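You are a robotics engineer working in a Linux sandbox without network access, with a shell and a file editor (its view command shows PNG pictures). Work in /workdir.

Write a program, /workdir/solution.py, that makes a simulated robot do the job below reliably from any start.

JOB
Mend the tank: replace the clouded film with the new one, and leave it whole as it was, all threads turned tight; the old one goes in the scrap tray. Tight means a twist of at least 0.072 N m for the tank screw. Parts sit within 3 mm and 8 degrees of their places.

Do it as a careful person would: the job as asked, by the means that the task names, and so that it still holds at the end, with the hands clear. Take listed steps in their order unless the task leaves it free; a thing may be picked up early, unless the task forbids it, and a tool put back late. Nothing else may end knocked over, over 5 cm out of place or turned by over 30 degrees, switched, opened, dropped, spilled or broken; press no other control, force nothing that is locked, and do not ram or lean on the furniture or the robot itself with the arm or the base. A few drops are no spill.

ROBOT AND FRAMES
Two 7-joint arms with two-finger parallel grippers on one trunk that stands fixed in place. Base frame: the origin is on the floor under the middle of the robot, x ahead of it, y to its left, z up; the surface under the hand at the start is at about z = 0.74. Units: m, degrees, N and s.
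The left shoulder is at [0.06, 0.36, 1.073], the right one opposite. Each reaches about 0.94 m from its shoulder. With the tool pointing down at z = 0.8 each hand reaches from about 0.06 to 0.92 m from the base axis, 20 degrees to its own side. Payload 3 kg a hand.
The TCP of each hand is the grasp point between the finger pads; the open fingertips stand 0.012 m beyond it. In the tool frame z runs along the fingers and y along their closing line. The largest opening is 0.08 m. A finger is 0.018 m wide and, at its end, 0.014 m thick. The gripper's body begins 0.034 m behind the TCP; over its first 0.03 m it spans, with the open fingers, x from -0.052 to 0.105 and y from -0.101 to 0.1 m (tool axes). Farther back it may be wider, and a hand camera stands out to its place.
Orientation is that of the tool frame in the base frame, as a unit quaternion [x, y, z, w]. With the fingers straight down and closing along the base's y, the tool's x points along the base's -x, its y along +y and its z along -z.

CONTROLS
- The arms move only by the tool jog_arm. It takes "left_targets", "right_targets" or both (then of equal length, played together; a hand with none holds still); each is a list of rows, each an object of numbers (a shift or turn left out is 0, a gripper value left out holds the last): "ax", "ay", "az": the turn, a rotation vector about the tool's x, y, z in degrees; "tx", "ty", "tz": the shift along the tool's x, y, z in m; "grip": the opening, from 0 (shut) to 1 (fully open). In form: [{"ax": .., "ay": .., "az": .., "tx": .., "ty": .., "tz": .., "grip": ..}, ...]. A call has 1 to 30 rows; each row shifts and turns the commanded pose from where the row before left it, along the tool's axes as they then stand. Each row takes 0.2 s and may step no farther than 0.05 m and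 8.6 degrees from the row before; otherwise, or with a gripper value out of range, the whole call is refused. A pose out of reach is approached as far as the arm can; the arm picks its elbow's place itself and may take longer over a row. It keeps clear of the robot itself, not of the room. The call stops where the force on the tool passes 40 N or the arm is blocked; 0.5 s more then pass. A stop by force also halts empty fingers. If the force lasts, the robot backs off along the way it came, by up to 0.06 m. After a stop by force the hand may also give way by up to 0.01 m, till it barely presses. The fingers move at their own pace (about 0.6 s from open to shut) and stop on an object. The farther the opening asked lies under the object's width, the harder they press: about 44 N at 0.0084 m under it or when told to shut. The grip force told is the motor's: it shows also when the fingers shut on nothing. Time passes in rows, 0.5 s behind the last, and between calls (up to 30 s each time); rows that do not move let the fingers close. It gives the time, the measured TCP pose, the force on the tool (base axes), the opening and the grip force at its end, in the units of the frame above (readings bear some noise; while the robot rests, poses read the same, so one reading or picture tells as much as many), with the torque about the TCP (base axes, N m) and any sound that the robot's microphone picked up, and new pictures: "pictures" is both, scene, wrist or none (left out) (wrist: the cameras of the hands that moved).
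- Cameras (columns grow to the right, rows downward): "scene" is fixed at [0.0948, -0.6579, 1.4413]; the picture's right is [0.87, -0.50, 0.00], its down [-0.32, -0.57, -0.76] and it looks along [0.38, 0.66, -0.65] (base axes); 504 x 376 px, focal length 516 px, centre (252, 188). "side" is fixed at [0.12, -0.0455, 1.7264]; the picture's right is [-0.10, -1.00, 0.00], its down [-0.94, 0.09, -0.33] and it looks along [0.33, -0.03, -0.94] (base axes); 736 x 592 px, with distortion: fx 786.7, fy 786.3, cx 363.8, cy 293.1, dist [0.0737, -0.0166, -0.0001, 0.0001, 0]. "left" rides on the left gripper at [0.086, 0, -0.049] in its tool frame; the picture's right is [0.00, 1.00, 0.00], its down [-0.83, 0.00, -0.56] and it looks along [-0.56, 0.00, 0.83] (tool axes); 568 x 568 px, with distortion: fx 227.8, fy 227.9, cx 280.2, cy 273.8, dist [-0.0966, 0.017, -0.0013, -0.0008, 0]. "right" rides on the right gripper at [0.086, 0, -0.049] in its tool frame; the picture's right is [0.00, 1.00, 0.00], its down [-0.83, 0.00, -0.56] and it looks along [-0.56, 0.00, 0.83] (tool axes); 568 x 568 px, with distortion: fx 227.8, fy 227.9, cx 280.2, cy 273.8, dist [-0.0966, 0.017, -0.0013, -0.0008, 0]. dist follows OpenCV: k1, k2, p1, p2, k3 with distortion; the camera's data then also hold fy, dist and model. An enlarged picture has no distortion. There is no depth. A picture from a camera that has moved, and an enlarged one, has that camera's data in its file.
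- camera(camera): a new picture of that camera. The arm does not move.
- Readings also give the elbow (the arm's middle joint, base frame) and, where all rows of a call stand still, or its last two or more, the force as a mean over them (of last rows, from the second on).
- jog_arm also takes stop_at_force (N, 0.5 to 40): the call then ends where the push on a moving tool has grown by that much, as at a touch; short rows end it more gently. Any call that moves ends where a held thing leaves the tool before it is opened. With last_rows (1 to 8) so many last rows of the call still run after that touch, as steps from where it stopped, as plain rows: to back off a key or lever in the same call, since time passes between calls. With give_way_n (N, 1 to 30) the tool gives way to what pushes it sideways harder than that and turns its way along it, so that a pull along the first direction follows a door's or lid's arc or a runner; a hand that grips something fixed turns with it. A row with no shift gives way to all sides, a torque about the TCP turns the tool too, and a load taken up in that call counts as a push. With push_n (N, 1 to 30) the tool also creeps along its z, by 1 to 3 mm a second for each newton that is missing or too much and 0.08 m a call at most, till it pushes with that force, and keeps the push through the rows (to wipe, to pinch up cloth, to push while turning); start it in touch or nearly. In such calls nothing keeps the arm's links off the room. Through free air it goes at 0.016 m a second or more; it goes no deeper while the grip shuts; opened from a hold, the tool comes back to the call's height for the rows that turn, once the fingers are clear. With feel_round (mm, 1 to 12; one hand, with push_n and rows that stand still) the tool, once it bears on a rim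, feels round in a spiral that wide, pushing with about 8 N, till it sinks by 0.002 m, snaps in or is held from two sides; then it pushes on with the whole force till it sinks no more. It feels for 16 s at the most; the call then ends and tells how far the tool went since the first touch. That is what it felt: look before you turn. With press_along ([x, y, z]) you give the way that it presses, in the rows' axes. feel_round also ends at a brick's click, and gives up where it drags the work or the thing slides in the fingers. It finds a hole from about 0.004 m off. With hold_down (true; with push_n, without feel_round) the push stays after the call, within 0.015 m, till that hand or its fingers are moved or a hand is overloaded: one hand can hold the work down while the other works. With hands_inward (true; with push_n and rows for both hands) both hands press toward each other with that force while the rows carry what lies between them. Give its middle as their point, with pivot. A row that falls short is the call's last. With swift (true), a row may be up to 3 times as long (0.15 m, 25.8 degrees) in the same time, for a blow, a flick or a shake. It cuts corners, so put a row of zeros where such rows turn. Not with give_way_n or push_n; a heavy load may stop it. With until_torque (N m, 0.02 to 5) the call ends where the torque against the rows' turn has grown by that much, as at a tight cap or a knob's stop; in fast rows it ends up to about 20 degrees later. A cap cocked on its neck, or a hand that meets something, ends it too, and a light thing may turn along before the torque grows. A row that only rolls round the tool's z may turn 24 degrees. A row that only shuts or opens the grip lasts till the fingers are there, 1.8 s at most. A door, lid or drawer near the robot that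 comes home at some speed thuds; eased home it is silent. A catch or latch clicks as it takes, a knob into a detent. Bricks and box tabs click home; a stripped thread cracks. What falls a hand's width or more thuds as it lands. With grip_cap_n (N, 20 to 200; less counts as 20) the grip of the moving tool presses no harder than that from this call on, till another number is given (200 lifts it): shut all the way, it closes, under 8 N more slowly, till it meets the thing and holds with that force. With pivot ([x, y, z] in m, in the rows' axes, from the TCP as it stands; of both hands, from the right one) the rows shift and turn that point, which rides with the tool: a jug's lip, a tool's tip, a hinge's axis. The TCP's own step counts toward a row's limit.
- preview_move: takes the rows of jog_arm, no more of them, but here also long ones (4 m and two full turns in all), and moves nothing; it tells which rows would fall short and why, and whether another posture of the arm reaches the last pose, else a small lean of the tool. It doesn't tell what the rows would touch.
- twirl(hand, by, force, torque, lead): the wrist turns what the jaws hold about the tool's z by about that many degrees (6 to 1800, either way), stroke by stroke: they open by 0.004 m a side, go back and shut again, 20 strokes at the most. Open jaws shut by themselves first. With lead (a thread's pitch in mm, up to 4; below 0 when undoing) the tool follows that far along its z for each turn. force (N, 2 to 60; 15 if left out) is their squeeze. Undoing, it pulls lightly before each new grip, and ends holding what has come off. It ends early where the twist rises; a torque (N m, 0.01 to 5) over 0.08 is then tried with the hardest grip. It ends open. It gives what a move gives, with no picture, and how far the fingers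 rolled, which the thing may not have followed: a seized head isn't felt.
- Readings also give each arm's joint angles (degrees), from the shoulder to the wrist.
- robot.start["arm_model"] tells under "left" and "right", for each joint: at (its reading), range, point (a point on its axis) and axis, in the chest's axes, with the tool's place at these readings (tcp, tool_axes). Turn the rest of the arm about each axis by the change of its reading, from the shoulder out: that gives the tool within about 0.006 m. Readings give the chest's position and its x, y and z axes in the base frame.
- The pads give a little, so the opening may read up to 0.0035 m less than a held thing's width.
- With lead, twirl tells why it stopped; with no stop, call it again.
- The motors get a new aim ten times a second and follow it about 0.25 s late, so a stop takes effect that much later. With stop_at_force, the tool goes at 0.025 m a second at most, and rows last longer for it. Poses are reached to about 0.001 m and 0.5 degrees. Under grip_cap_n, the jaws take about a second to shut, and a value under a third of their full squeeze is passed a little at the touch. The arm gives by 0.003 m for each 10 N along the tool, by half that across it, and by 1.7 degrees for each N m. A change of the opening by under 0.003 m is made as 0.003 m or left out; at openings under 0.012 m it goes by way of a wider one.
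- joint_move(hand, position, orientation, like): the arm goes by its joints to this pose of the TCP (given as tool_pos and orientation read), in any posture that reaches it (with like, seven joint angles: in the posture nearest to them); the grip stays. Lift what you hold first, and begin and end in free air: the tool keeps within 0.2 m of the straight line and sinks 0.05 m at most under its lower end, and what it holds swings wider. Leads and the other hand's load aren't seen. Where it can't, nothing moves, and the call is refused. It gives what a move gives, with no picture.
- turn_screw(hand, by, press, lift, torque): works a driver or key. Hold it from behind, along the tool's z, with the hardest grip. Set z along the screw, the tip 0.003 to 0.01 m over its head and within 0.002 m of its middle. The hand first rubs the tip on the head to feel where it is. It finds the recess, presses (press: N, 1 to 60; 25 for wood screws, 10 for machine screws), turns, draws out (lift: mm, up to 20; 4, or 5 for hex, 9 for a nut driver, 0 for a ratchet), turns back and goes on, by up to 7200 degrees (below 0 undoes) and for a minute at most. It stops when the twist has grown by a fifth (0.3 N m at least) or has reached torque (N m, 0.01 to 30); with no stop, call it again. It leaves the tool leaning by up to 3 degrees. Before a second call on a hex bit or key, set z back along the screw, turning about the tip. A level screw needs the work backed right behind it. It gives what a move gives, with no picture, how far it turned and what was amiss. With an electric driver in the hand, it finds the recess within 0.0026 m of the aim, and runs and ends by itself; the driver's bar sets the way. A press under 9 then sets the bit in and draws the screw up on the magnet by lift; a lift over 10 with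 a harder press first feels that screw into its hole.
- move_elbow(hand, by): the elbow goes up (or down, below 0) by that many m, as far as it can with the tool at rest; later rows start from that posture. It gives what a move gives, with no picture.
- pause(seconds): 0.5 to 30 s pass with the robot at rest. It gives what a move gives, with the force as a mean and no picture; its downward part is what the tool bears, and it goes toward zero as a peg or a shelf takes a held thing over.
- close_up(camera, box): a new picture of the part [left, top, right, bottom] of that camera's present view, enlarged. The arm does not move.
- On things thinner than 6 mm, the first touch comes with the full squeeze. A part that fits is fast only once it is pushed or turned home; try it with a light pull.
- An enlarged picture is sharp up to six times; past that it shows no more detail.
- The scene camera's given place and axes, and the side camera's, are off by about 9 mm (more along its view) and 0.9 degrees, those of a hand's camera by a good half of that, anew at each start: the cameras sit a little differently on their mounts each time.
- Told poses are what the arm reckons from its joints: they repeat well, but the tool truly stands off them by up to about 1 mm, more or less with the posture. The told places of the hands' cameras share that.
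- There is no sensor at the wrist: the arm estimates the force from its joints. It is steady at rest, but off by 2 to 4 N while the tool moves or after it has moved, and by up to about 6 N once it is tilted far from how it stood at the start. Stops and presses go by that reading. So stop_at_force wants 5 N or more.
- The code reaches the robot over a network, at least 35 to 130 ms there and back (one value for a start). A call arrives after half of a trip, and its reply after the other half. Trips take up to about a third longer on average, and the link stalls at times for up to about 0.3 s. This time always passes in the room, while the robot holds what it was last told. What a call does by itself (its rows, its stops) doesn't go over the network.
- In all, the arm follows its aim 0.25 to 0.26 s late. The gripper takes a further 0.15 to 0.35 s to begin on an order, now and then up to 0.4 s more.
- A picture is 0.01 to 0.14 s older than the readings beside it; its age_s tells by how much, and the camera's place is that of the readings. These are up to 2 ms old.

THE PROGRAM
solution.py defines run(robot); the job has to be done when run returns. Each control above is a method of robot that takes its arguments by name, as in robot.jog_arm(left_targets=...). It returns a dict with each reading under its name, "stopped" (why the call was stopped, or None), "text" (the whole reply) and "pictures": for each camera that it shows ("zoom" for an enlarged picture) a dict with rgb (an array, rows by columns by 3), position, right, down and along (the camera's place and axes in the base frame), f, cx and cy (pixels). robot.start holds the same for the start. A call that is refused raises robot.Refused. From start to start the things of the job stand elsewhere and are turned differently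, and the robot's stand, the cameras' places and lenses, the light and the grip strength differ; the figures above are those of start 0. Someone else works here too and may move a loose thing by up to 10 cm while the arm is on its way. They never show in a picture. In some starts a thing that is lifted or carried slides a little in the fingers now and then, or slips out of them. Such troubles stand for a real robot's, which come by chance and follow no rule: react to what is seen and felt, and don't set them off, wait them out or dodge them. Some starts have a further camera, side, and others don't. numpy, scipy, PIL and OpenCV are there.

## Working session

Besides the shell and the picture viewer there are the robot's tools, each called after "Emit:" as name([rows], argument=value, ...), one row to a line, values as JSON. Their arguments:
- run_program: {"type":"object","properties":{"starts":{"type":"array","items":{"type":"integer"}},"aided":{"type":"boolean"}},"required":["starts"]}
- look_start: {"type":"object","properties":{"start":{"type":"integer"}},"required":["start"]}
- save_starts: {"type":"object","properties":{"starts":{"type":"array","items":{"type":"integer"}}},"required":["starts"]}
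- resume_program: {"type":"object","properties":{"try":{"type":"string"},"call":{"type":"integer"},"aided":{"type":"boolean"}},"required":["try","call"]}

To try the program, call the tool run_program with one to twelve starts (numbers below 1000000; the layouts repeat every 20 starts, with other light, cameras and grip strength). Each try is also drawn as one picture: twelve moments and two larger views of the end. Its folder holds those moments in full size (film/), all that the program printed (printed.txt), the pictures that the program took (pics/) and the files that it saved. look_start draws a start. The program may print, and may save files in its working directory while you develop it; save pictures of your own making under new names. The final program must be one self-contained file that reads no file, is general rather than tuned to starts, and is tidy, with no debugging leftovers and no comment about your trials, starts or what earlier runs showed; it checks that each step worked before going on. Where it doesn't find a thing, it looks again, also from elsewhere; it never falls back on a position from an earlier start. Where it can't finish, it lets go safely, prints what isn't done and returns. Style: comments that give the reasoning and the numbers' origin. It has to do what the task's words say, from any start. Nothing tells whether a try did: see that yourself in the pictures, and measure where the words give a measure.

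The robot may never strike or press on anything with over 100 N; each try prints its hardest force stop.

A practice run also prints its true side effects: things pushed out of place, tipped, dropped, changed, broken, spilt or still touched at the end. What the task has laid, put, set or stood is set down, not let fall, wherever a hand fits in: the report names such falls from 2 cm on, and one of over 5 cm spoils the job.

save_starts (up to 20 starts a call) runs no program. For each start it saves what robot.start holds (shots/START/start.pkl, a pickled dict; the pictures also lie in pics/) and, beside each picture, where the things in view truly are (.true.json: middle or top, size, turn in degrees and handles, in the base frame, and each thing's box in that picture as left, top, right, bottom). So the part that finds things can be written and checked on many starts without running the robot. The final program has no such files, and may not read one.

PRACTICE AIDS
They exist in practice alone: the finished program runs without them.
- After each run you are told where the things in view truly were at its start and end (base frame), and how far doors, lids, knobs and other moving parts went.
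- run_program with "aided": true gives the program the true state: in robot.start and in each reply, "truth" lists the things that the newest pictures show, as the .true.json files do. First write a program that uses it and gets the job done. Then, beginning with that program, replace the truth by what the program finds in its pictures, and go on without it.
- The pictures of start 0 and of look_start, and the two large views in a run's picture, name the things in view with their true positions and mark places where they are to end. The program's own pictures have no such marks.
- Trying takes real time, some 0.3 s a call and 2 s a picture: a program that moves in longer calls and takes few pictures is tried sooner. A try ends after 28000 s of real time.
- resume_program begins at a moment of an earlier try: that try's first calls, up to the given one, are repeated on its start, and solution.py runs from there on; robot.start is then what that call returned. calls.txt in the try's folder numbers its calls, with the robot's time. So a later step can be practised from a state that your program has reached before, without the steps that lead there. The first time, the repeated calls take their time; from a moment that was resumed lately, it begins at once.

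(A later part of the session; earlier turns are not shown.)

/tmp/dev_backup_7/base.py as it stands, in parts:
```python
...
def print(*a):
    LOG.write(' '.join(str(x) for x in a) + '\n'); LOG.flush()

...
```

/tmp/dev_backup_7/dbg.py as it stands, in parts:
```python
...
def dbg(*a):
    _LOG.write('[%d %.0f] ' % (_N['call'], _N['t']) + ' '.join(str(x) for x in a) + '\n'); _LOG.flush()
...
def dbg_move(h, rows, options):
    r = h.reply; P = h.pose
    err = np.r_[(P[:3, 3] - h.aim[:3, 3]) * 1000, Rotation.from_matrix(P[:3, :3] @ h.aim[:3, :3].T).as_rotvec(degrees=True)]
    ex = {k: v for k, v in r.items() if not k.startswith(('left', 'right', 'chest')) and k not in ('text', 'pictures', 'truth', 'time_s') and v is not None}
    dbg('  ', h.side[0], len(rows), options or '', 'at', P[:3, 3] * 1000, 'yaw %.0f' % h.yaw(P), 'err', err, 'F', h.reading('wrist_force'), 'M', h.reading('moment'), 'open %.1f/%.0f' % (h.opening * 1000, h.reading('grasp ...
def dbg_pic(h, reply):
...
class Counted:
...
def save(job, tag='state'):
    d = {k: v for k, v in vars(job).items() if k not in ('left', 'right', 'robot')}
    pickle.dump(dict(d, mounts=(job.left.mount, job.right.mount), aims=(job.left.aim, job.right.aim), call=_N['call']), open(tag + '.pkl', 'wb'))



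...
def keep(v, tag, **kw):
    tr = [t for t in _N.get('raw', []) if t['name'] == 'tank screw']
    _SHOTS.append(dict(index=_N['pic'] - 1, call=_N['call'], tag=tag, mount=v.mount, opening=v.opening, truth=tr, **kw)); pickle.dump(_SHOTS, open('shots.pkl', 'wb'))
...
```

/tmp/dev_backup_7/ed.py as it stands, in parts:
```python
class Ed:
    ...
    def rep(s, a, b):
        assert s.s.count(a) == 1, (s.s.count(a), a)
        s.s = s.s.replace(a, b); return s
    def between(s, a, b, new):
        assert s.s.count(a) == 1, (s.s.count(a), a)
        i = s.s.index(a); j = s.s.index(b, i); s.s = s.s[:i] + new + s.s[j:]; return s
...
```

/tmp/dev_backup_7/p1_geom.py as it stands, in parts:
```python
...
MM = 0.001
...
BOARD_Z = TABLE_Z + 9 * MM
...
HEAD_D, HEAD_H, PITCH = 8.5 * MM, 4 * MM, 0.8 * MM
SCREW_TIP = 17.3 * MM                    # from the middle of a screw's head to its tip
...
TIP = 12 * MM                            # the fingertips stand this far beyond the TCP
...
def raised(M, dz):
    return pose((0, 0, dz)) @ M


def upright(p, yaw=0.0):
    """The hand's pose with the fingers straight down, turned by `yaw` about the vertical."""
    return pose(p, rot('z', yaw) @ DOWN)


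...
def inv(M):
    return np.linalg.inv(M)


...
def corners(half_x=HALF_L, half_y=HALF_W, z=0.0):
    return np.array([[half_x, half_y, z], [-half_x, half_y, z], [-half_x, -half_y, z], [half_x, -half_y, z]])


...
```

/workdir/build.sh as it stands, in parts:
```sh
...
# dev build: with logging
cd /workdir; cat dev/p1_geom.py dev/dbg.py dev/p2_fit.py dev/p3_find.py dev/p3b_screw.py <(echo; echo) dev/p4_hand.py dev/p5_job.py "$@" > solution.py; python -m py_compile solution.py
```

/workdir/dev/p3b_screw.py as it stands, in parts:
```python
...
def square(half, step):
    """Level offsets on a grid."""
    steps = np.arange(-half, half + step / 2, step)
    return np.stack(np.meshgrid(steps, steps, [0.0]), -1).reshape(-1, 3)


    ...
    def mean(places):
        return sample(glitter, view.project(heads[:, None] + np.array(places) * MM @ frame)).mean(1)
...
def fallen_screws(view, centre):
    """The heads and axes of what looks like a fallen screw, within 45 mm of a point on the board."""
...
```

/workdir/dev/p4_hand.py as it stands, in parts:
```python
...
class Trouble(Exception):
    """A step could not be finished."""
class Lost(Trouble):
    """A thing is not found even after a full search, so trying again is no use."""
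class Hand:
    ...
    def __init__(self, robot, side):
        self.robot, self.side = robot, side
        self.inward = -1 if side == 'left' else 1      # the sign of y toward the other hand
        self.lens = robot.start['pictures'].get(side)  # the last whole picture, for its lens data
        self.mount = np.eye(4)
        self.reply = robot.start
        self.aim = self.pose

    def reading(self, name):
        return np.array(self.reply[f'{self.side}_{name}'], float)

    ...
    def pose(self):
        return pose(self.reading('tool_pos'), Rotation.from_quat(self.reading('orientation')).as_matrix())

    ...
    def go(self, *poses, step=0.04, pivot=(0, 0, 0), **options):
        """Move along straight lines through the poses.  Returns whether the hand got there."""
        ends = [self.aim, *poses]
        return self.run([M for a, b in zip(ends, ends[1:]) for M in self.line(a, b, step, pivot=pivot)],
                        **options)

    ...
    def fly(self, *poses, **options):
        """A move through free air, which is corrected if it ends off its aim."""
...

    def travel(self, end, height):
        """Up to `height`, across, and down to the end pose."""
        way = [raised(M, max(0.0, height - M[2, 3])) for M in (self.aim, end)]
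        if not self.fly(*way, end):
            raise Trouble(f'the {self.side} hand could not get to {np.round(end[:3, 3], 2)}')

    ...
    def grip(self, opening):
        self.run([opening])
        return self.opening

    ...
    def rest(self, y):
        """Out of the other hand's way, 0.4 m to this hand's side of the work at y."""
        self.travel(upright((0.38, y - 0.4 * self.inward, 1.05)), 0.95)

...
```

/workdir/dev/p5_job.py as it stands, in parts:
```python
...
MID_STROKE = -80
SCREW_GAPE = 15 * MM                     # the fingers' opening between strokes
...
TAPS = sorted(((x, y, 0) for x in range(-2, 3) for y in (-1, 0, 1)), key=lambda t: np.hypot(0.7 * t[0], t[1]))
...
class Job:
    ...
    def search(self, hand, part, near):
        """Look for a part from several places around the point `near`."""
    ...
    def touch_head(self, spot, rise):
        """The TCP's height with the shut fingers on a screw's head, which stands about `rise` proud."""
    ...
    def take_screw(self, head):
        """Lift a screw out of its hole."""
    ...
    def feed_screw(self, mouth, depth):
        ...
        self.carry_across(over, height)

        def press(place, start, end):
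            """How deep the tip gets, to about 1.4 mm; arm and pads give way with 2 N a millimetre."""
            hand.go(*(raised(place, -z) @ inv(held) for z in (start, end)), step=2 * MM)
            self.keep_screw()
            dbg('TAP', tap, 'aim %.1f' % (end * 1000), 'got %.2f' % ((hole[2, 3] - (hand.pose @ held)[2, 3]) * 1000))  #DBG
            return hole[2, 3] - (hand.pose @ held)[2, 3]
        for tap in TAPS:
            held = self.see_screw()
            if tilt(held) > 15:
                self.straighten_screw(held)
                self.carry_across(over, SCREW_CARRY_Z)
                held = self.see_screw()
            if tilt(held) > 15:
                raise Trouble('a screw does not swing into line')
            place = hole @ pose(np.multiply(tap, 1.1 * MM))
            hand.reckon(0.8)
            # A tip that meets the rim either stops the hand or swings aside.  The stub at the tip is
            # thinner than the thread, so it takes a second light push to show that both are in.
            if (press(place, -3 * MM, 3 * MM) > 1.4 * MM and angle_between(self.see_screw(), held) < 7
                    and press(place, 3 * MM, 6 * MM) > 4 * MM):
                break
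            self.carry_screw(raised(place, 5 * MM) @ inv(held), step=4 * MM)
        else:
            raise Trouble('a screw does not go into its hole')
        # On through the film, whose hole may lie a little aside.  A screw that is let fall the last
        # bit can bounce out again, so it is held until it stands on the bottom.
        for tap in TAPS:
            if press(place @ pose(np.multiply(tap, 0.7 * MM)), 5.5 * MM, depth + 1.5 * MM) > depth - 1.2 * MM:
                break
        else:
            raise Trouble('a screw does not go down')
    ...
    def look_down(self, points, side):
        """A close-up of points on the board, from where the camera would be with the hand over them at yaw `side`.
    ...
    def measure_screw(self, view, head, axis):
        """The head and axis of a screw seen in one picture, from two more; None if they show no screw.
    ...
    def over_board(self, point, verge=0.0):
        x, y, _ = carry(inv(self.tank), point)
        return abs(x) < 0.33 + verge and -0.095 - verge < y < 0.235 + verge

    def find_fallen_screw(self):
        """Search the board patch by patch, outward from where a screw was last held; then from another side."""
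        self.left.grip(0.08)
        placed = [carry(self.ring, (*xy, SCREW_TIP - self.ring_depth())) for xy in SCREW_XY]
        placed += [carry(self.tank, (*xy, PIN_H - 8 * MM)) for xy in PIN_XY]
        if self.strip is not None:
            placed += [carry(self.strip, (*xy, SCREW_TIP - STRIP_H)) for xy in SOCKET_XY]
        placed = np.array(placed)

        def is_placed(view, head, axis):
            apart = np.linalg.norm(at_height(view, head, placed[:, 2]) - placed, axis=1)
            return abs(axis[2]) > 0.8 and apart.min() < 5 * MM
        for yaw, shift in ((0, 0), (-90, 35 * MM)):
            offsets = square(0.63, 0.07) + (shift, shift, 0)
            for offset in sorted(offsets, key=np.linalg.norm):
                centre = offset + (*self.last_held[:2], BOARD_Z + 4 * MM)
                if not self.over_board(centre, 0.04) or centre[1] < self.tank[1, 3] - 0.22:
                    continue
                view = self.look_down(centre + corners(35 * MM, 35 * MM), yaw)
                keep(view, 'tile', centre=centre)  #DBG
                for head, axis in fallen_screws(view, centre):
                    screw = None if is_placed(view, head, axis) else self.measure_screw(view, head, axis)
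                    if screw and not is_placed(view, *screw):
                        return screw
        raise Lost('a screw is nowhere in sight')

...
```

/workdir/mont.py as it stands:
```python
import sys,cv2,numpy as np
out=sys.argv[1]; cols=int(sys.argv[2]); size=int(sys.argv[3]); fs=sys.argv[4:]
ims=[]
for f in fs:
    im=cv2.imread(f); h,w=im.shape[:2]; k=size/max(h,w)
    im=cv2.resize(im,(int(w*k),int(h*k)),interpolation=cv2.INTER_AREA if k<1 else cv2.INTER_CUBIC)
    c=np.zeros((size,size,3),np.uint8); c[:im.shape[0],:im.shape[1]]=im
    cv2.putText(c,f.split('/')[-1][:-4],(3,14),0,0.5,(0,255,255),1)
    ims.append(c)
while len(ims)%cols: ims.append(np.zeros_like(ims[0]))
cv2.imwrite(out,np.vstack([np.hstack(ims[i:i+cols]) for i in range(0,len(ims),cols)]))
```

View /workdir/v/a.png

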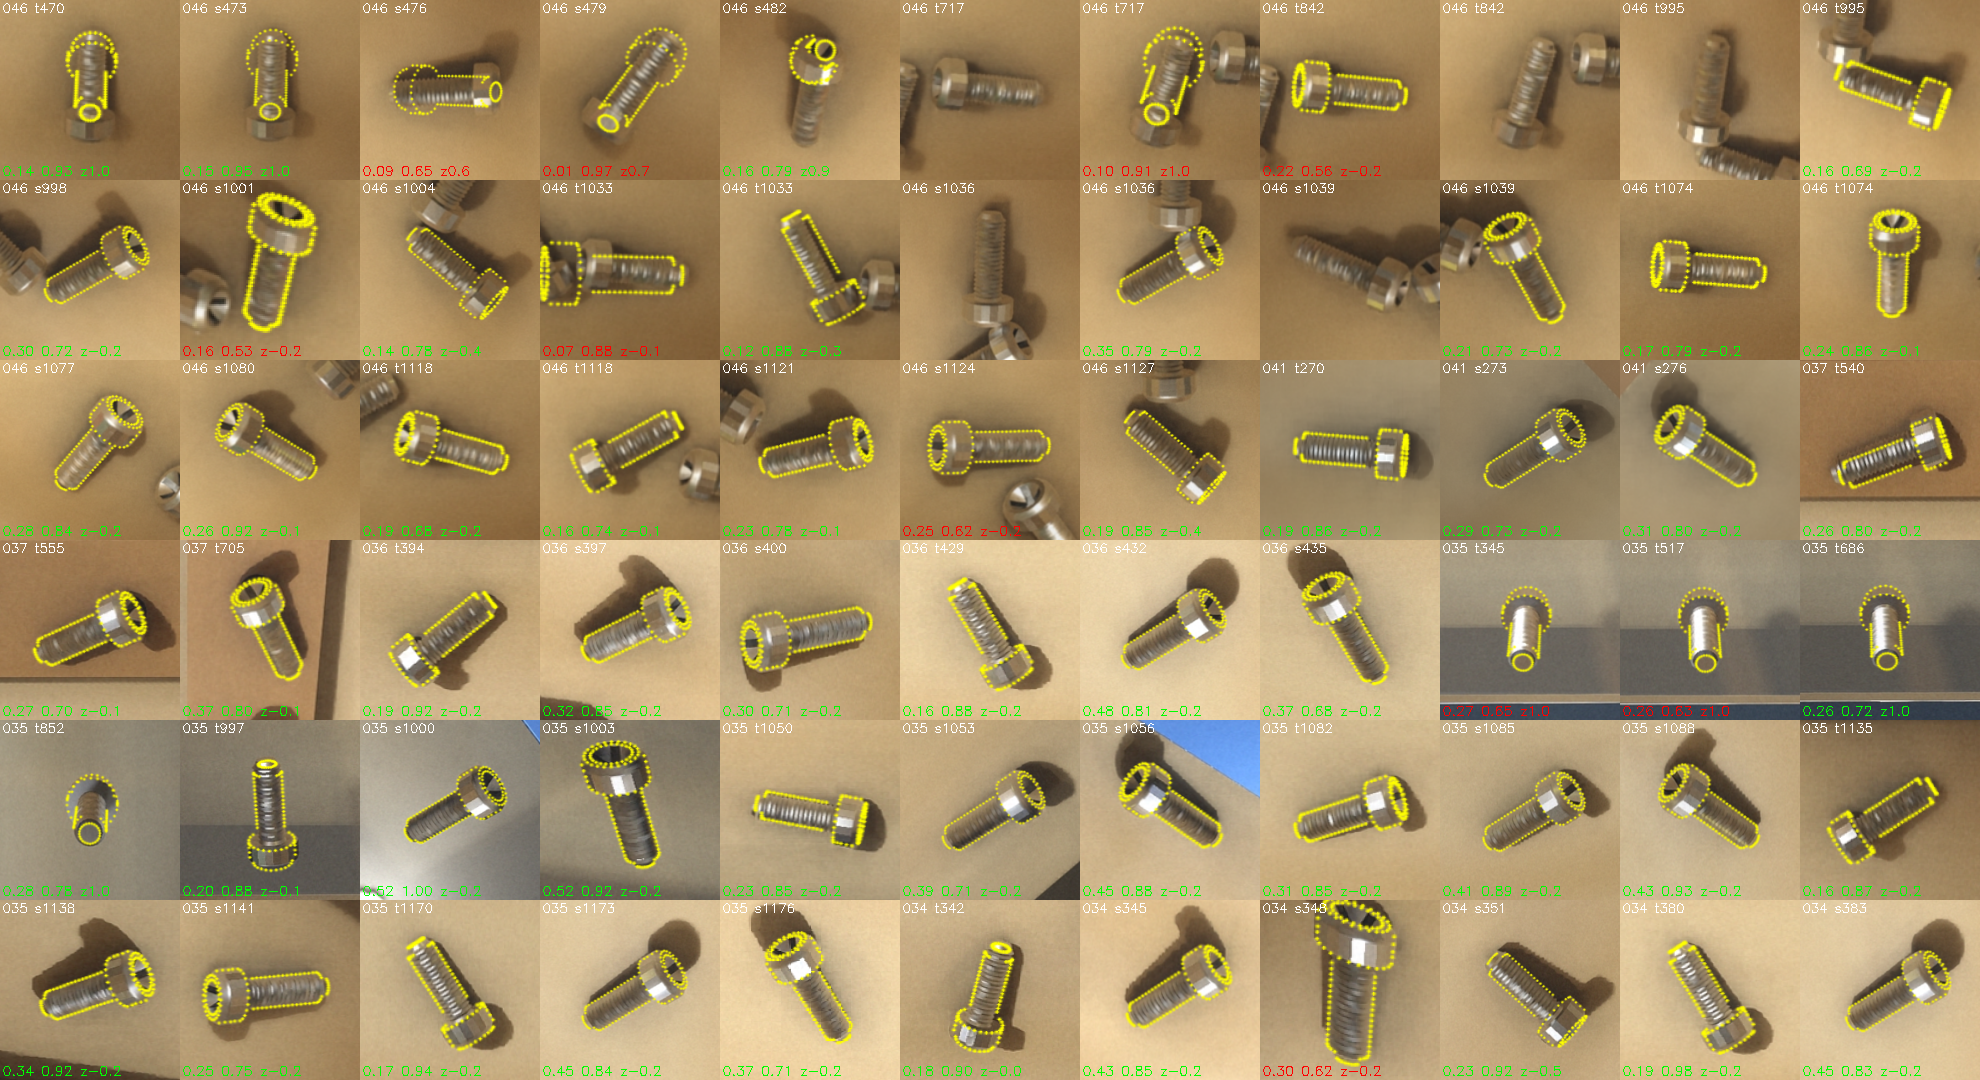

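```bash
cd /workdir && ./L 046_start115 1003 1100 600 | grep -v "FREE\|fit \|HOLE" | sed -E 's/\{stops so far[^}]*\}//; s/ M \[[^]]*\]//; s/J7 [-0-9.]*//; s/\((film|bluecl|resint|clouded),[^)]*\),?//g; s/(err \[[^ ]* [^ ]* [^ ]*) [^]]*\]/\1]/' | cut -c1-190 | grep -v "yaw -80 .*open 15\|truth \[\]"
```

```text
[1004 1697] MEASURED 2 [394.52 -18.15 753.36] [-0.94 0.3 -0.15] miss 0.47 length 17.0
[1005 1698] l 1 at [397.5 -3.9 869.6] yaw -66 err [0.42 -0.06 -0.25] F [-0.2 -0.5 -1.6] open 18.1/0  
[1006 1701] l 10 at [394.2 -18. 791.4] yaw -17 err [-0.32 0.15 -0.46] F [0.8 -1. -1.8] open 18.1/0  
[1007 1705] l 15 {stop_at_force: 8} at [394.6 -17.9 761.9] yaw -17 err [0.08 0.25 0.04] F [-0.3 -0.9 -0.5] open 18.1/0  
[1008 1706] l 1 at [394.5 -17.9 762.] yaw -17 err [-0.02 0.25 0.14] F [-0.5 -1. -0.4] open 8.0/31  
[1009 1709] l 12 {stop_at_force: 15} at [394.1 -18.1 827.8] yaw -17 err [-0.42 0.05 -0.2] F [0.3 -1.1 -1.7] open 8.0/31  
[1010 1712] l 10 at [478.4 -76.6 816.1] yaw -80 err [-0.08 0.07 0.44] F [0.3 0.5 -1.5] open 8.0/31  
[1012 1713] truth [(tanksc,[0.477,-0.07,0.806],19.0,81)]
[1012 1713] SCREW score 0.34 head [478.12 -78.67 807.81] axis [-0. 0.51 -0.86] held [-0.2 -0.26 5.79 -4.66 30.66 1.28]
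[1013 1715] l 4 {stop_at_force: 15} at [478.3 -76.3 827.6] yaw -80 err [-0.18 0.37 -0.4] F [-0.5 0.7 -2.] open 8.0/32  
[1014 1718] l 14 at [383.6 -12.7 828.] yaw 30 err [-0.81 -0.46 -0.] F [1.2 -1.4 -1.8] open 8.0/31  
[1015 1723] l 23 {stop_at_force: 7} at [384.4 -12.7 770.3] yaw 30 err [-0.01 -0.46 9.3] F [-0.3 -1.7 -1.3] open 8.0/31  {stopped: "stopped in row 22 (left hand): the force on the tool change
[1016 1725] l 1 at [384.4 -12.7 770.3] yaw 30 err [0. 0. 0.] F [0. -1.7 -2.2] open 16.0/0  
[1017 1725] l 1 at [383.6 -12. 810.4] yaw 30 err [-0.8 0.7 0.1] F [-0.2 -1.4 -2.1] open 16.0/0  
[1017 1725] PRINT a screw lies badly in the fingers; trying again
[1018 1726] l 1 at [383.6 -12.2 809.9] yaw 30 err [-0.56 0.29 -0.43] F [-0.4 -1.5 -2.2] open 16.0/0  
[1019 1727] l 1 at [383.8 -12.1 850.] yaw 30 err [-0.36 0.39 -0.33] F [0.7 -1.4 -2.4] open 16.0/0  
[1020 1731] l 16 at [478.8 -76.4 828.1] yaw -80 err [0.48 0.37 0.74] F [-0.6 0. -0.4] open 16.0/0  
[1022 1732] truth [(tanksc,[0.378,-0.017,0.752],127.0,80)]
[1025 1736] l 9 at [340.2 137.4 800.8] yaw -80 err [-0.55 -0.05 -0.06] F [-0.3 -1.7 -0.3] open 16.0/0  
[1030 1740] l 1 at [340.4 137.1 800.8] yaw -80 err [-0.18 -0.34 -0.04] F [-0.2 -1.8 -0.4] open 80.0/0  
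[1031 1744] l 14 at [383.4 -13.1 869.9] yaw 0 err [-0.2 -0.4 -0.1] F [0. -0.8 -1.5] open 80.0/0  
[1034 1750] l 15 at [373.9 -12.2 870.1] yaw -100 err [-0.01 -0.09 0.1] F [-0.6 -0.9 -3.5] open 80.0/0  
[1037 1754] l 11 at [371. -55.6 870.1] yaw -170 err [0.76 0.25 0.1] F [0.3 0.7 -1.2] open 80.0/0  
[1039 1755] MEASURED 2 [384.03 -13.56 753.37] [-0.87 -0.46 -0.2] miss 0.07 length 17.6
[1040 1757] l 1 at [370.9 -55.7 870.2] yaw -170 err [0.43 0.08 0.17] F [0.4 0.5 -1.4] open 18.1/0  
[1041 1759] l 6 at [384.2 -13.4 792.1] yaw -152 err [0.17 0.16 0.23] F [-0.4 -1.2 -0.9] open 18.1/0  
[1042 1763] l 16 {stop_at_force: 8} at [385.2 -15. 770.1] yaw -152 err [1.17 -1.44 8.23] F [-0.1 -1.1 0.1] open 17.8/0  {stopped: "stopped in row 16 (left hand): the force on the tool change
[1043 1764] l 1 at [384. -13.2 789.2] yaw -152 err [-1.2 1.8 -0.9] F [-0.3 -1.8 -2.5] open 18.1/0  
[1044 1764] l 1 at [386. -15.5 790.3] yaw -152 err [0.8 -0.5 0.2] F [-0.3 -1.7 -1.8] open 18.1/0  
[1045 1765] l 1 at [385.9 -15.5 790.1] yaw -152 err [0.46 -0.35 -0.06] F [-0.5 -1.6 -1.9] open 18.1/0  
[1046 1771] l 27 at [383.7 -13.4 791.9] yaw 28 err [-0.33 0.16 0.03] F [-0.1 -2.1 -0.8] open 18.1/0  
[1047 1775] l 16 {stop_at_force: 8} at [384. -14.7 770.1] yaw 28 err [-0.03 -1.14 8.23] F [0. -2.6 0.2] open 17.8/0  {stopped: "stopped in row 15 (left hand): the force on the tool changed b
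[1048 1776] l 1 at [384. -13.5 789.9] yaw 28 err [0. 1.2 -0.2] F [-0.1 -1.2 -3.1] open 18.1/0  
[1049 1777] l 1 at [384. -13.5 789.8] yaw 28 err [0. 0.84 -0.24] F [-0.2 -1.4 -3.2] open 27.9/0  
[1050 1781] l 19 at [377. -16.5 791.3] yaw -90 err [-0.45 0.55 -0.57] F [-0.7 0.2 -1.] open 27.9/0  
[1051 1785] l 15 {stop_at_force: 8} at [377.1 -16.7 761.2] yaw -90 err [-0.35 0.35 -0.67] F [1.1 -1.5 -0.3] open 27.9/0  
[1052 1786] l 1 at [377.2 -16.7 761.1] yaw -90 err [-0.25 0.35 -0.77] F [1.3 -1.5 -0.1] open 18.1/31  
[1053 1789] l 12 {stop_at_force: 15} at [376.9 -16.3 827.6] yaw -90 err [-0.55 0.75 -0.4] F [0.6 -1. -2.6] open 18.1/31  
[1054 1790] l 1 {stop_at_force: 15} at [377. -16.3 827.7] yaw -90 err [-0.45 0.75 -0.3] F [0.5 -0.9 -2.5] open 18.1/31  
[1055 1794] l 15 at [384.2 -11.9 827.7] yaw 30 err [-0.21 0.34 -0.3] F [-1. -0.5 -1.7] open 18.1/31  
[1056 1799] l 23 {stop_at_force: 7} at [384.5 -11.7 769.8] yaw 30 err [0.09 0.54 8.8] F [1.3 -0.2 -0.4] open 17.8/31  {stopped: "stopped in row 22 (left hand): the force on the tool changed 
[1057 1800] l 1 at [384.5 -11.8 769.8] yaw 30 err [0. -0.1 0.] F [0.9 -0.3 -1.4] open 25.8/0  
[1058 1801] l 1 at [384.1 -11.8 809.1] yaw 30 err [-0.4 -0.1 -0.7] F [0. -2.3 -2.4] open 25.8/0  
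[1058 1801] PRINT a screw is no longer held by its head; trying again
[1059 1802] l 1 at [384.1 -11.6 809.2] yaw 30 err [-0.28 0.13 -0.39] F [0. -2.3 -2.1] open 14.9/0  
[1060 1803] l 1 at [384.6 -11.4 849.1] yaw 30 err [0.22 0.33 -0.49] F [0.5 0.3 -2.4] open 14.9/0  
[1061 1807] l 16 at [478.9 -76. 826.5] yaw -80 err [0.38 0.28 -0.15] F [-1.6 -0.3 -2.] open 14.9/0  
[1063 1808] truth [(tanksc,[0.382,0.002,0.752],-7.0,81),(tanksc,[0.382,-0.023,0.752],98.0,80)]
[1066 1812] l 9 at [340.4 138.8 800.9] yaw -80 err [-0.74 0.75 0.39] F [-1. 0. -1.9] open 14.9/0  
[1071 1816] l 1 at [340.6 138.5 800.9] yaw -80 err [-0.32 0.22 0.27] F [-0.2 -0.3 -2.] open 80.0/0  
[1072 1820] l 13 at [383.8 -11.6 870.] yaw 0 err [-0.4 0.3 0.] F [-0.4 0.2 -0.7] open 80.0/0  
[1075 1824] l 6 at [380. -40. 870.3] yaw 30 err [0.09 0.01 0.3] F [-0.4 -0.3 -1.3] open 80.0/0  
[1078 1828] l 13 at [364.9 -20.8 870.6] yaw -54 err [-0.09 0.17 0.6] F [-0.2 0.2 -3.1] open 80.0/0  
[1080 1830] MEASURED 2 [374.13 -22.43 753.3] [0.98 -0.03 -0.18] miss 0.11 length 17.4
[1081 1832] l 1 at [364.8 -20.8 870.6] yaw -54 err [-0.16 0.12 0.42] F [0. -0.1 -3.] open 18.5/0  
[1082 1834] l 10 at [374.4 -22. 792.3] yaw -1 err [0.27 0.43 0.5] F [0.4 -1.6 -0.1] open 18.5/0  
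[1083 1838] l 16 {stop_at_force: 8} at [373.9 -23.4 769.9] yaw -2 err [-0.23 -0.97 8.1] F [-1.8 -0.8 0.9] open 18.5/0  {stopped: "stopped in row 15 (left hand): the force on the tool changed
[1084 1839] l 1 at [374.5 -22.5 790.] yaw -2 err [0.6 0.9 0.1] F [0.3 -0.5 -1.9] open 18.5/0  
[1085 1839] l 1 at [374.4 -22.5 789.8] yaw -2 err [0.32 0.63 -0.13] F [0.3 -0.5 -2.] open 18.5/0  
[1086 1845] l 27 at [374.3 -22.1 791.4] yaw -182 err [0.17 0.33 -0.4] F [-1. -1.2 -0.4] open 18.5/0  
[1087 1849] l 15 {stop_at_force: 8} at [374.6 -23.9 769.8] yaw -182 err [0.47 -1.47 8.] F [-0.3 -1.3 -0.3] open 18.5/0  {stopped: "stopped in row 14 (left hand): the force on the tool change
[1088 1850] l 1 at [374.1 -22.7 789.4] yaw -182 err [-0.5 1.2 -0.4] F [-0.6 -1.4 -1.4] open 18.5/0  
[1089 1851] l 1 at [373.9 -22.7 789.3] yaw -182 err [-0.55 0.84 -0.38] F [-0.9 -1.1 -1.6] open 28.3/0  
[1090 1855] l 16 at [381.2 -20.8 791.4] yaw -90 err [-0.4 1.85 -0.4] F [0.2 -0.8 -0.8] open 28.3/0  
[1091 1856] l 1 at [382.1 -23.3 791.6] yaw -90 err [0.5 -0.65 -0.2] F [0.1 -0.8 -0.8] open 28.3/0  
[1092 1859] l 15 {stop_at_force: 8} at [381.4 -23.2 762.] yaw -90 err [-0.2 -0.55 0.2] F [1.8 -0.4 -0.7] open 28.3/0  
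[1093 1860] l 1 at [381.4 -23.2 762.] yaw -90 err [-0.2 -0.55 0.2] F [1.6 -0.4 -0.4] open 18.3/31  
[1094 1864] l 12 {stop_at_force: 15} at [381.6 -23.1 827.8] yaw -90 err [0. -0.45 -0.2] F [-0.4 -0.5 -2.3] open 18.3/32  
[1095 1864] l 1 {stop_at_force: 15} at [381.6 -23.1 828.1] yaw -90 err [0. -0.45 0.1] F [-0.3 -0.5 -2.1] open 18.3/31  
[1096 1868] l 15 at [384.5 -13.2 828.5] yaw 30 err [0.09 -0.96 0.5] F [0.9 -1.2 -1.7] open 18.3/31  
[1097 1873] l 23 {stop_at_force: 7} at [385.3 -14. 769.8] yaw 30 err [0.89 -1.76 8.8] F [-0.1 -1.6 -0.8] open 18.1/30  {stopped: "stopped in row 23 (left hand): the force on the tool changed
[1098 1875] l 1 at [385. -12.7 769.8] yaw 30 err [-0.3 1.3 0.] F [0.1 -2. -1.6] open 26.0/0  
[1099 1876] l 1 at [384.4 -12.8 809.4] yaw 30 err [-0.9 1.2 -0.4] F [-0.9 -2. -3.1] open 26.0/0  
[1100 1876] l 1 at [385.3 -14.3 810.7] yaw 30 err [0. -0.3 0.9] F [-1.5 -2. -3.] open 26.0/0  
[1100 1876] PRINT a screw is no longer held by its head; trying again
```

```bash
cd /workdir && ./L 046_start115 422 436 600 | grep -v "fit " | sed -E 's/\{stops so far[^}]*\}//; s/ M \[[^]]*\]//; s/J7 [-0-9.]*//; s/\((film|bluecl|resint|clouded),[^)]*\),?//g' | cut -c1-190 | grep -v "truth \[\]"; echo; ./L 046_start115 668 690 600 | grep -v "fit " | sed -E 's/\{stops so far[^}]*\}//; s/ M \[[^]]*\]//; s/J7 [-0-9.]*//; s/\((film|bluecl|resint|clouded),[^)]*\),?//g' | cut -c1-190 | grep -v "truth \[\]"; grep -h "HEAD" runs/046_start115/log.txt; python mont.py v/a.png 4 450 runs/046_start115/fit_430_screw.jpg runs/046_start115/fit_433_screw.jpg runs/046_start115/fit_67[5-9]_screw.jpg runs/046_start115/fit_68[0-2]_screw.jpg
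```

```text
[422 736] HOLE score 0.34 off [-2.05 -1.04 8.02] axis [0.15 0.15 -0.98]
[423 737] l 1 at [344.9 205.8 800.1] yaw -80 err [0.08 -0.32 -0.33 0.19 0.1 -0.13] F [1.3 -0.6 -1.6] open 14.7/0  
[424 738] l 1 at [341.8 203.1 785.9] yaw -80 err [-0.36 -0.4 0.05 0.16 0.01 -0.18] F [1.5 -0.5 -1.] open 14.7/0  
[425 740] l 7 {stop_at_force: 8} at [342.2 204.1 773.8] yaw -80 err [0.04 0.6 -0.05 -0.28 0.38 0.39] F [-0.2 -0.6 -0.7] open 14.7/0  
[426 741] l 1 at [342.1 204. 773.9] yaw -80 err [-0.06 0.5 0.05 -0.28 0.38 0.39] F [-0.5 -0.7 -1.] open 8.0/32  
[427 742] l 4 at [342.1 203.6 789.2] yaw -80 err [-0.06 0.1 0.35 -0.28 0.38 0.39] F [0.5 0.2 -1.1] open 8.0/30  
[428 747] l 18 at [575. -76. 816.1] yaw -80 err [0.36 0.93 0.83 -0.32 -0.03 -0.02] F [-0.5 -0.8 0.1] open 8.0/31  
[430 748] truth [(tanksc,[0.344,0.137,0.758],-63.0,0),(tanksc,[0.576,-0.075,0.801],-82.0,14)]
[430 748] SCREW score 0.58 head [574.83 -77.19 806.97] axis [0.18 0.15 -0.97] held [0.68 0.05 7.38 -12.13 7.14 0.76]
[431 750] l 5 at [576.3 -76.3 807.1] yaw -79 err [0.22 0.13 0.58 0.1 0.15 -0.16] F [0.6 -0.5 -0.3] open 8.0/31  
[431 750] TAP (0, 0, 0) aim 3.0 got 2.42
[433 751] truth [(tanksc,[0.575,-0.078,0.792],-82.0,1)]
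[433 751] SCREW score 0.52 head [574.74 -79.88 797.88] axis [-0.01 -0.04 -1.] held [-0.36 0.1 8.06 -11.28 4.76 0.47]
[434 753] l 3 at [576.4 -76.2 803.4] yaw -79 err [0.32 0.23 -0.12 0.1 0.15 -0.16] F [-0.3 -1. 0.2] open 8.0/31  
[434 753] TAP (0, 0, 0) aim 6.0 got 6.12
[435 754] l 5 at [577.7 -76.7 800.8] yaw -78 err [1.62 -0.27 4.68 0.15 -0.16 0.02] F [-1.3 2.4 6.5] open 8.0/30  
[435 754] TAP (0, 0, 0) aim 13.4 got 8.73
[436 757] l 8 at [577.7 -77.1 800.8] yaw -78 err [1.49 0.02 4.68 0.15 -0.16 0.02] F [1.1 1.6 8.2] open 7.8/31  
[436 757] TAP (-1, 0, 0) aim 13.4 got 8.73

[669 1140] HOLE score 0.32 off [0.13 0.35 7.56] axis [-0.01 0. -1.]
[670 1141] l 1 at [343.1 137.1 801.1] yaw -80 err [0.3 -0.22 0.23 0.11 0.01 -0.02] F [0.4 -1.1 -1.1] open 14.9/0  
[671 1142] l 1 at [342.4 137.2 786.] yaw -80 err [0.09 -0.21 -0.06 0.16 0.01 -0.02] F [0.8 -0.1 -1.2] open 14.9/0  
[672 1144] l 6 {stop_at_force: 8} at [342.2 137.5 773.8] yaw -80 err [-0.11 0.09 -0.26 0.16 0.01 -0.02] F [0.9 -0.2 -0.6] open 14.9/0  
[673 1145] l 1 at [342.2 137.5 773.9] yaw -80 err [-0.11 0.09 -0.16 0.16 0.01 -0.02] F [1. -0.1 -0.7] open 7.8/31  
[674 1146] l 4 at [342.7 137.5 789.3] yaw -80 err [0.39 0.09 0.24 0.16 0.01 -0.02] F [-0.1 -0.3 -2.3] open 7.8/31  
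[675 1150] l 14 at [478.9 -76.3 816.3] yaw -80 err [-0.26 0.34 0.5 -0.16 -0.01 -0.18] F [-0.6 -0.9 -0.4] open 7.8/31  
[677 1151] truth [(tanksc,[0.479,-0.077,0.801],-63.0,3)]
[677 1151] SCREW score 0.61 head [479.1 -77.24 808.24] axis [0.05 -0. -1.] held [1.04 0.1 6.57 -2.89 -0.54 -0.01]
[678 1153] l 6 at [480.2 -77. 806.] yaw -80 err [0.62 0.68 -0.36 0.04 -0. -0.17] F [1.5 -0.8 -1.1] open 7.8/31  
[678 1153] TAP (0, 0, 0) aim 3.0 got 3.36
[680 1154] truth [(tanksc,[0.48,-0.077,0.791],-63.0,0)]
[680 1154] SCREW score 0.49 head [479.68 -79.95 796.64] axis [-0. -0.07 -1.] held [-1.09 0.08 8. -2.16 -4.41 -0.08]
[681 1156] l 3 at [480. -77.1 803.8] yaw -80 err [0.42 0.58 0.44 0.04 -0. -0.17] F [1. -0.3 -0.9] open 7.8/31  
[681 1156] TAP (0, 0, 0) aim 6.0 got 5.56
[682 1158] l 5 at [480.5 -77. 799.6] yaw -80 err [0.92 0.68 3.64 0.13 -0.08 -0.17] F [-1.1 2. 8.1] open 7.8/31  
[682 1158] TAP (0, 0, 0) aim 13.4 got 9.76
[683 1160] l 8 at [480.4 -78.2 799.6] yaw -80 err [0.7 0.17 3.64 0.13 -0.08 -0.17] F [-0.9 1.4 8.2] open 7.8/31  
[683 1160] TAP (-1, 0, 0) aim 13.4 got 9.76
[684 1162] l 9 at [480.1 -77.3 800.1] yaw -80 err [0.64 -0.31 4.14 -0.04 -0.09 -0.17] F [-0.7 0. 8.5] open 8.0/31  
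[684 1162] TAP (1, 0, 0) aim 13.4 got 9.26
[685 1164] l 8 at [480. -77.5 800.1] yaw -80 err [1.11 0.31 4.14 -0.02 -0.25 -0.17] F [1.9 -1. 7.1] open 8.0/31  
[685 1164] TAP (0, -1, 0) aim 13.4 got 9.27
[686 1167] l 9 at [481. -77.1 799.7] yaw -80 err [0.73 0.46 3.74 0.04 -0. -0.17] F [-0.8 1.6 6.6] open 8.0/31  
[686 1167] TAP (0, 1, 0) aim 13.4 got 9.66
[687 1169] l 9 at [479.7 -78.4 799.7] yaw -80 err [0.69 0.09 3.74 -0.05 0.07 -0.17] F [0.1 1.2 7.4] open 8.0/31  
[687 1169] TAP (-1, -1, 0) aim 13.4 got 9.66
[688 1172] l 9 at [480.8 -77.9 799.8] yaw -80 err [0.41 0.35 3.84 -0.05 0.07 -0.17] F [-1.1 2.3 7.5] open 8.0/31  
[688 1172] TAP (-1, 1, 0) aim 13.4 got 9.56
[689 1174] l 9 at [479. -76.9 799.5] yaw -80 err [0.23 0.22 3.54 -0.11 -0.18 -0.17] F [2.5 -0.5 4.6] open 8.0/31  
[689 1174] TAP (1, -1, 0) aim 13.4 got 9.87
[690 1176] l 9 at [479.5 -76.6 799.7] yaw -80 err [-0.65 0.27 3.74 -0.04 -0.09 -0.17] F [-0.4 0.5 5.5] open 8.0/31  
[690 1176] TAP (1, 1, 0) aim 13.4 got 9.66
[47 79] HEAD 0 z 0.8018 vs vision 0.20
[65 150] HEAD 1 z 0.8018 vs vision 0.80
[84 225] HEAD 2 z 0.8018 vs vision 0.55
[102 296] HEAD 3 z 0.8018 vs vision 1.12
```

View /workdir/v/a.png

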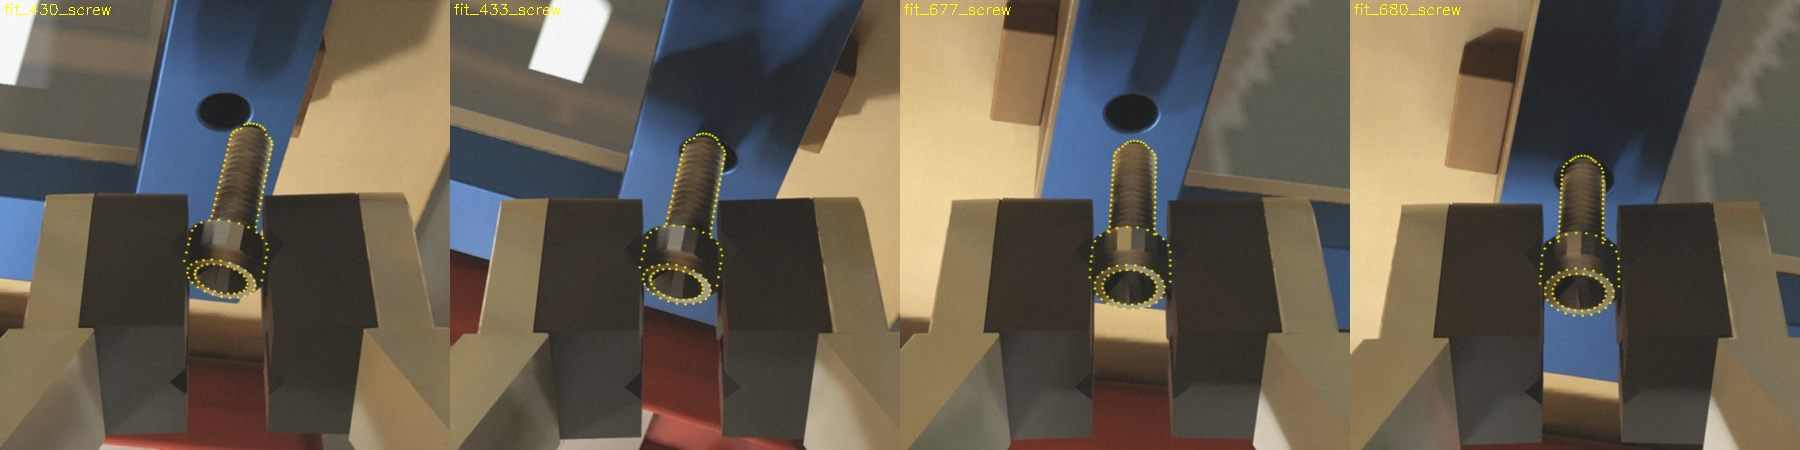

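```bash
cd /workdir && cat > dev/t26.py <<'EOF'
import re,sys,glob,numpy as np
from scipy.spatial.transform import Rotation as Ro
R=[]
for f in sorted(glob.glob('runs/04[1256]_*/log.txt')):
    tr=[]; at=None; first=True
    for l in open(f):
        m=re.search(r' l \d+ .*at \[([^]]*)\] yaw (-?\d+)',l)
        if m: at=np.array(m.group(1).split(),float); yaw=float(m.group(2))
        if 'truth' in l:
            tr=[(np.array(a.split(','),float)*1000,float(t)) for a,t in re.findall(r'tanksc,\[([^]]*)\],[-\d.]+,(\d+)',l)]; call=l.split()[0]
        m=re.search(r'SCREW score ([\d.]+) head \[([^]]*)\] axis \[([^]]*)\] held \[([^]]*)\]',l)
        if 'HOLE' in l: first=True
        if m and first and l.split()[0]==call and tr:
            first=False
            head,axis,held=[np.array(m.group(k).split(),float) for k in (2,3,4)]
            mid=head+7.65*axis
            c,t=min(tr,key=lambda c:np.linalg.norm(c[0]-mid))
            if t>20 or np.linalg.norm(c-mid)>6: continue
            T=Ro.from_euler('z',yaw,degrees=True).as_matrix()@np.diag([-1,1,-1.])
            e=(mid-c)@T
            R.append((f[5:-8],*e,*held[:3]))
import collections
A=np.array([r[1:] for r in R]); names=np.array([r[0] for r in R]); print(len(A),'mean err',A[:,:3].mean(0).round(2),'sd',A[:,:3].std(0).round(2),'held mean',A[:,3:].mean(0).round(2),'sd',A[:,3:].std(0).round(2))
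for w in (0,.25,.5,.75,1):
    dz=w*(8.4-A[:,5]); ex=A[:,0]-1.44*dz; ez=A[:,2]+dz
    print(w,'x mean %.2f sd %.2f max %.1f'%(ex.mean(),ex.std(),np.abs(ex-ex.mean()).max()),' z mean %.2f sd %.2f max %.1f'%(ez.mean(),ez.std(),np.abs(ez-ez.mean()).max()))
EOF
python dev/t26.py
```

```text
288 mean err [ 0.24 -0.06 -0.2 ] sd [0.85 0.63 0.57] held mean [ 0.06 -0.    8.55] sd [0.59 0.18 0.59]
0 x mean 0.24 sd 0.85 max 2.4  z mean -0.20 sd 0.57 max 2.1
0.25 x mean 0.29 sd 0.86 max 2.3  z mean -0.23 sd 0.62 max 2.3
0.5 x mean 0.34 sd 0.92 max 2.7  z mean -0.27 sd 0.70 max 2.6
0.75 x mean 0.40 sd 1.03 max 3.4  z mean -0.30 sd 0.80 max 2.9
1 x mean 0.45 sd 1.16 max 4.1  z mean -0.34 sd 0.91 max 3.4
```

```bash
cd /workdir && cp -r dev /tmp/dev_backup_8 && python - <<'EOF'
import sys; sys.path.insert(0,'dev'); from ed import Ed
Ed('dev/p5_job.py').rep("""            hand.go(*(raised(place, -z) @ inv(held) for z in (start, end)), step=2 * MM)
""","""            hand.go(*(raised(place, -z) @ inv(held) for z in (start, end)), step=2 * MM, stop_at_force=20)
""").rep("""        for tap in TAPS:
            if press(place @ pose(np.multiply(tap, 0.7 * MM)), 5.5 * MM, depth + 1.5 * MM) > depth - 1.2 * MM:
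                break
        else:
            raise Trouble('a screw does not go down')
        hand.grip(SCREW_GAPE)
        hand.fly(upright(mouth + (0, 0, TIP + 30 * MM), MID_STROKE))
""","""        for tap in TAPS:
            down = press(place @ pose(np.multiply(tap, 0.7 * MM)), 5.5 * MM, depth + 1.5 * MM) > depth - 1.8 * MM
            if down:
                break
        hand.grip(SCREW_GAPE)
        hand.fly(upright(mouth + (0, 0, TIP + 30 * MM), MID_STROKE))
        if not down:
            # The camera may have misjudged the screw's reach, or a leaning finger met the ring first.
            # A touch tells whether the screw really stands on the film, 3.9 mm too high.
            proud = SCREW_TIP - depth
            excess = self.touch_head(mouth, proud - HEAD_H / 2) - (mouth[2] + proud + HEAD_H / 2 + TIP)
            dbg('EXCESS %.2f' % (excess * 1000))  #DBG
            hand.fly(upright(mouth + (0, 0, TIP + 30 * MM), MID_STROKE))
            if excess > 2.5 * MM:
                self.take_screw(mouth + (0, 0, proud + excess))
                raise Trouble('a screw does not go down')
""").rep('''"""Search the board patch by patch, outward from where a screw was last held; then from another side."""''',
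'''"""Search the board patch by patch, outward from where a screw was last held.

        Every belt of 0.1 m is seen from two sides, since a screw that points along the view is hard to tell."""''').between("""        for yaw, shift in ((0, 0), (-90, 35 * MM)):
""","""        raise Lost('a screw is nowhere in sight')""","""        patches = [(offset + (shift, shift, 0), yaw)
                   for yaw, shift in ((0, 0), (-90, 35 * MM)) for offset in square(0.63, 0.07)]
        patches.sort(key=lambda patch: (np.linalg.norm(patch[0]) // 0.1, -patch[1], np.linalg.norm(patch[0])))
        for offset, yaw in patches:
            centre = offset + (*self.last_held[:2], BOARD_Z + 4 * MM)
            if not self.over_board(centre, 0.04) or centre[1] < self.tank[1, 3] - 0.22:
                continue
            view = self.look_down(centre + corners(35 * MM, 35 * MM), yaw)
            keep(view, 'tile', centre=centre)  #DBG
            for head, axis in fallen_screws(view, centre):
                screw = None if is_placed(view, head, axis) else self.measure_screw(view, head, axis)
                if screw and not is_placed(view, *screw):
                    return screw
""").save()
Ed('dev/p4_hand.py').rep("""        self.reply = robot.start
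""","""        self.reply = robot.start
        self.posture = self.reading('joint angles')    # at the start, with the elbow up
""").rep('''    def travel(self, end, height):
        """Up to `height`, across, and down to the end pose."""
''','''    def unwind(self):
        """Go back to the first posture, in free air before the shoulder."""
        free = upright((0.42, -0.36 * self.inward, 1.1))
        self.fly(raised(self.aim, free[2, 3] - self.aim[2, 3]), free)
        self.reply = self.robot.joint_move(hand=self.side, position=free[:3, 3].tolist(), like=self.posture.tolist(),
                                           orientation=Rotation.from_matrix(free[:3, :3]).as_quat().tolist())
        self.aim = self.pose
        dbg('UNWOUND', self.reading('joint angles'), self.reply['stopped'])  #DBG

    def travel(self, end, height):
        """With empty fingers up to `height`, across, and down to the end pose."""
        # The arm picks its own posture, and over many moves its first joint can wind up to the stop at 164 degrees.
        if abs(self.reading('joint angles')[0]) > 100:
            self.unwind()
''').save()
Ed('dev/dbg.py').rep("""'J7', h.reading('joint angles')[6],""","""'J7', h.reading('joint angles')[6], 'J1 %.0f elbow %.2f' % (h.reading('joint angles')[0], h.reading('elbow')[2]),""").save()
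EOF
cat dev/ed.py; grep -n "raise Lost" -B16 dev/p5_job.py | head -40
cat > dev/x19.py <<'EOF'


def run(robot):
    robot = Counted(robot); job = Job(robot); L = job.left
    L.posture = np.array([13.8, 10.6, 5.0, 111.0, -1.1, 58.5, 19.3])
    def show(tag):
        print(tag, np.round(L.pose[:3, 3], 3), round(L.yaw(L.pose)), 'J', L.reading('joint angles'), 'elbow', L.reading('elbow'), L.reply.get('stopped'), L.reply['time_s'])
    show('start')
    L.unwind(); show('unwound'); print(L.reply['text'][-500:])
    for p, yaw in (((0.5495, -0.147, 0.87), 0), ((0.573, -0.076, 0.83), -80)):
        L.travel(upright(p, yaw), 0.87); show('at')
    import itertools
    rng = np.random.default_rng(0)
    for k in range(40):
        p = (rng.uniform(0.33, 0.55), rng.uniform(-0.147, 0.32), 0.87); yaw = rng.choice([0, -90, -170, 30])
        try: L.travel(upright(p, yaw), 0.87); show('at')
        except Trouble as e: print(e)
    L.rest(-0.027)
EOF
./build.sh dev/x19.py
```

```text
class Ed:
    def __init__(s, f): s.f = f; s.s = open(f).read()
    def rep(s, a, b):
        assert s.s.count(a) == 1, (s.s.count(a), a)
        s.s = s.s.replace(a, b); return s
    def between(s, a, b, new):
        assert s.s.count(a) == 1, (s.s.count(a), a)
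        i = s.s.index(a); j = s.s.index(b, i); s.s = s.s[:i] + new + s.s[j:]; return s
    def save(s): open(s.f, 'w').write(s.s)
522-        def is_placed(view, head, axis):
523-            apart = np.linalg.norm(at_height(view, head, placed[:, 2]) - placed, axis=1)
524-            return abs(axis[2]) > 0.8 and apart.min() < 5 * MM
525-        patches = [(offset + (shift, shift, 0), yaw)
526-                   for yaw, shift in ((0, 0), (-90, 35 * MM)) for offset in square(0.63, 0.07)]
527-        patches.sort(key=lambda patch: (np.linalg.norm(patch[0]) // 0.1, -patch[1], np.linalg.norm(patch[0])))
528-        for offset, yaw in patches:
529-            centre = offset + (*self.last_held[:2], BOARD_Z + 4 * MM)
530-            if not self.over_board(centre, 0.04) or centre[1] < self.tank[1, 3] - 0.22:
531-                continue
532-            view = self.look_down(centre + corners(35 * MM, 35 * MM), yaw)
533-            keep(view, 'tile', centre=centre)  #DBG
534-            for head, axis in fallen_screws(view, centre):
535-                screw = None if is_placed(view, head, axis) else self.measure_screw(view, head, axis)
536-                if screw and not is_placed(view, *screw):
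537-                    return screw
538:        raise Lost('a screw is nowhere in sight')
```

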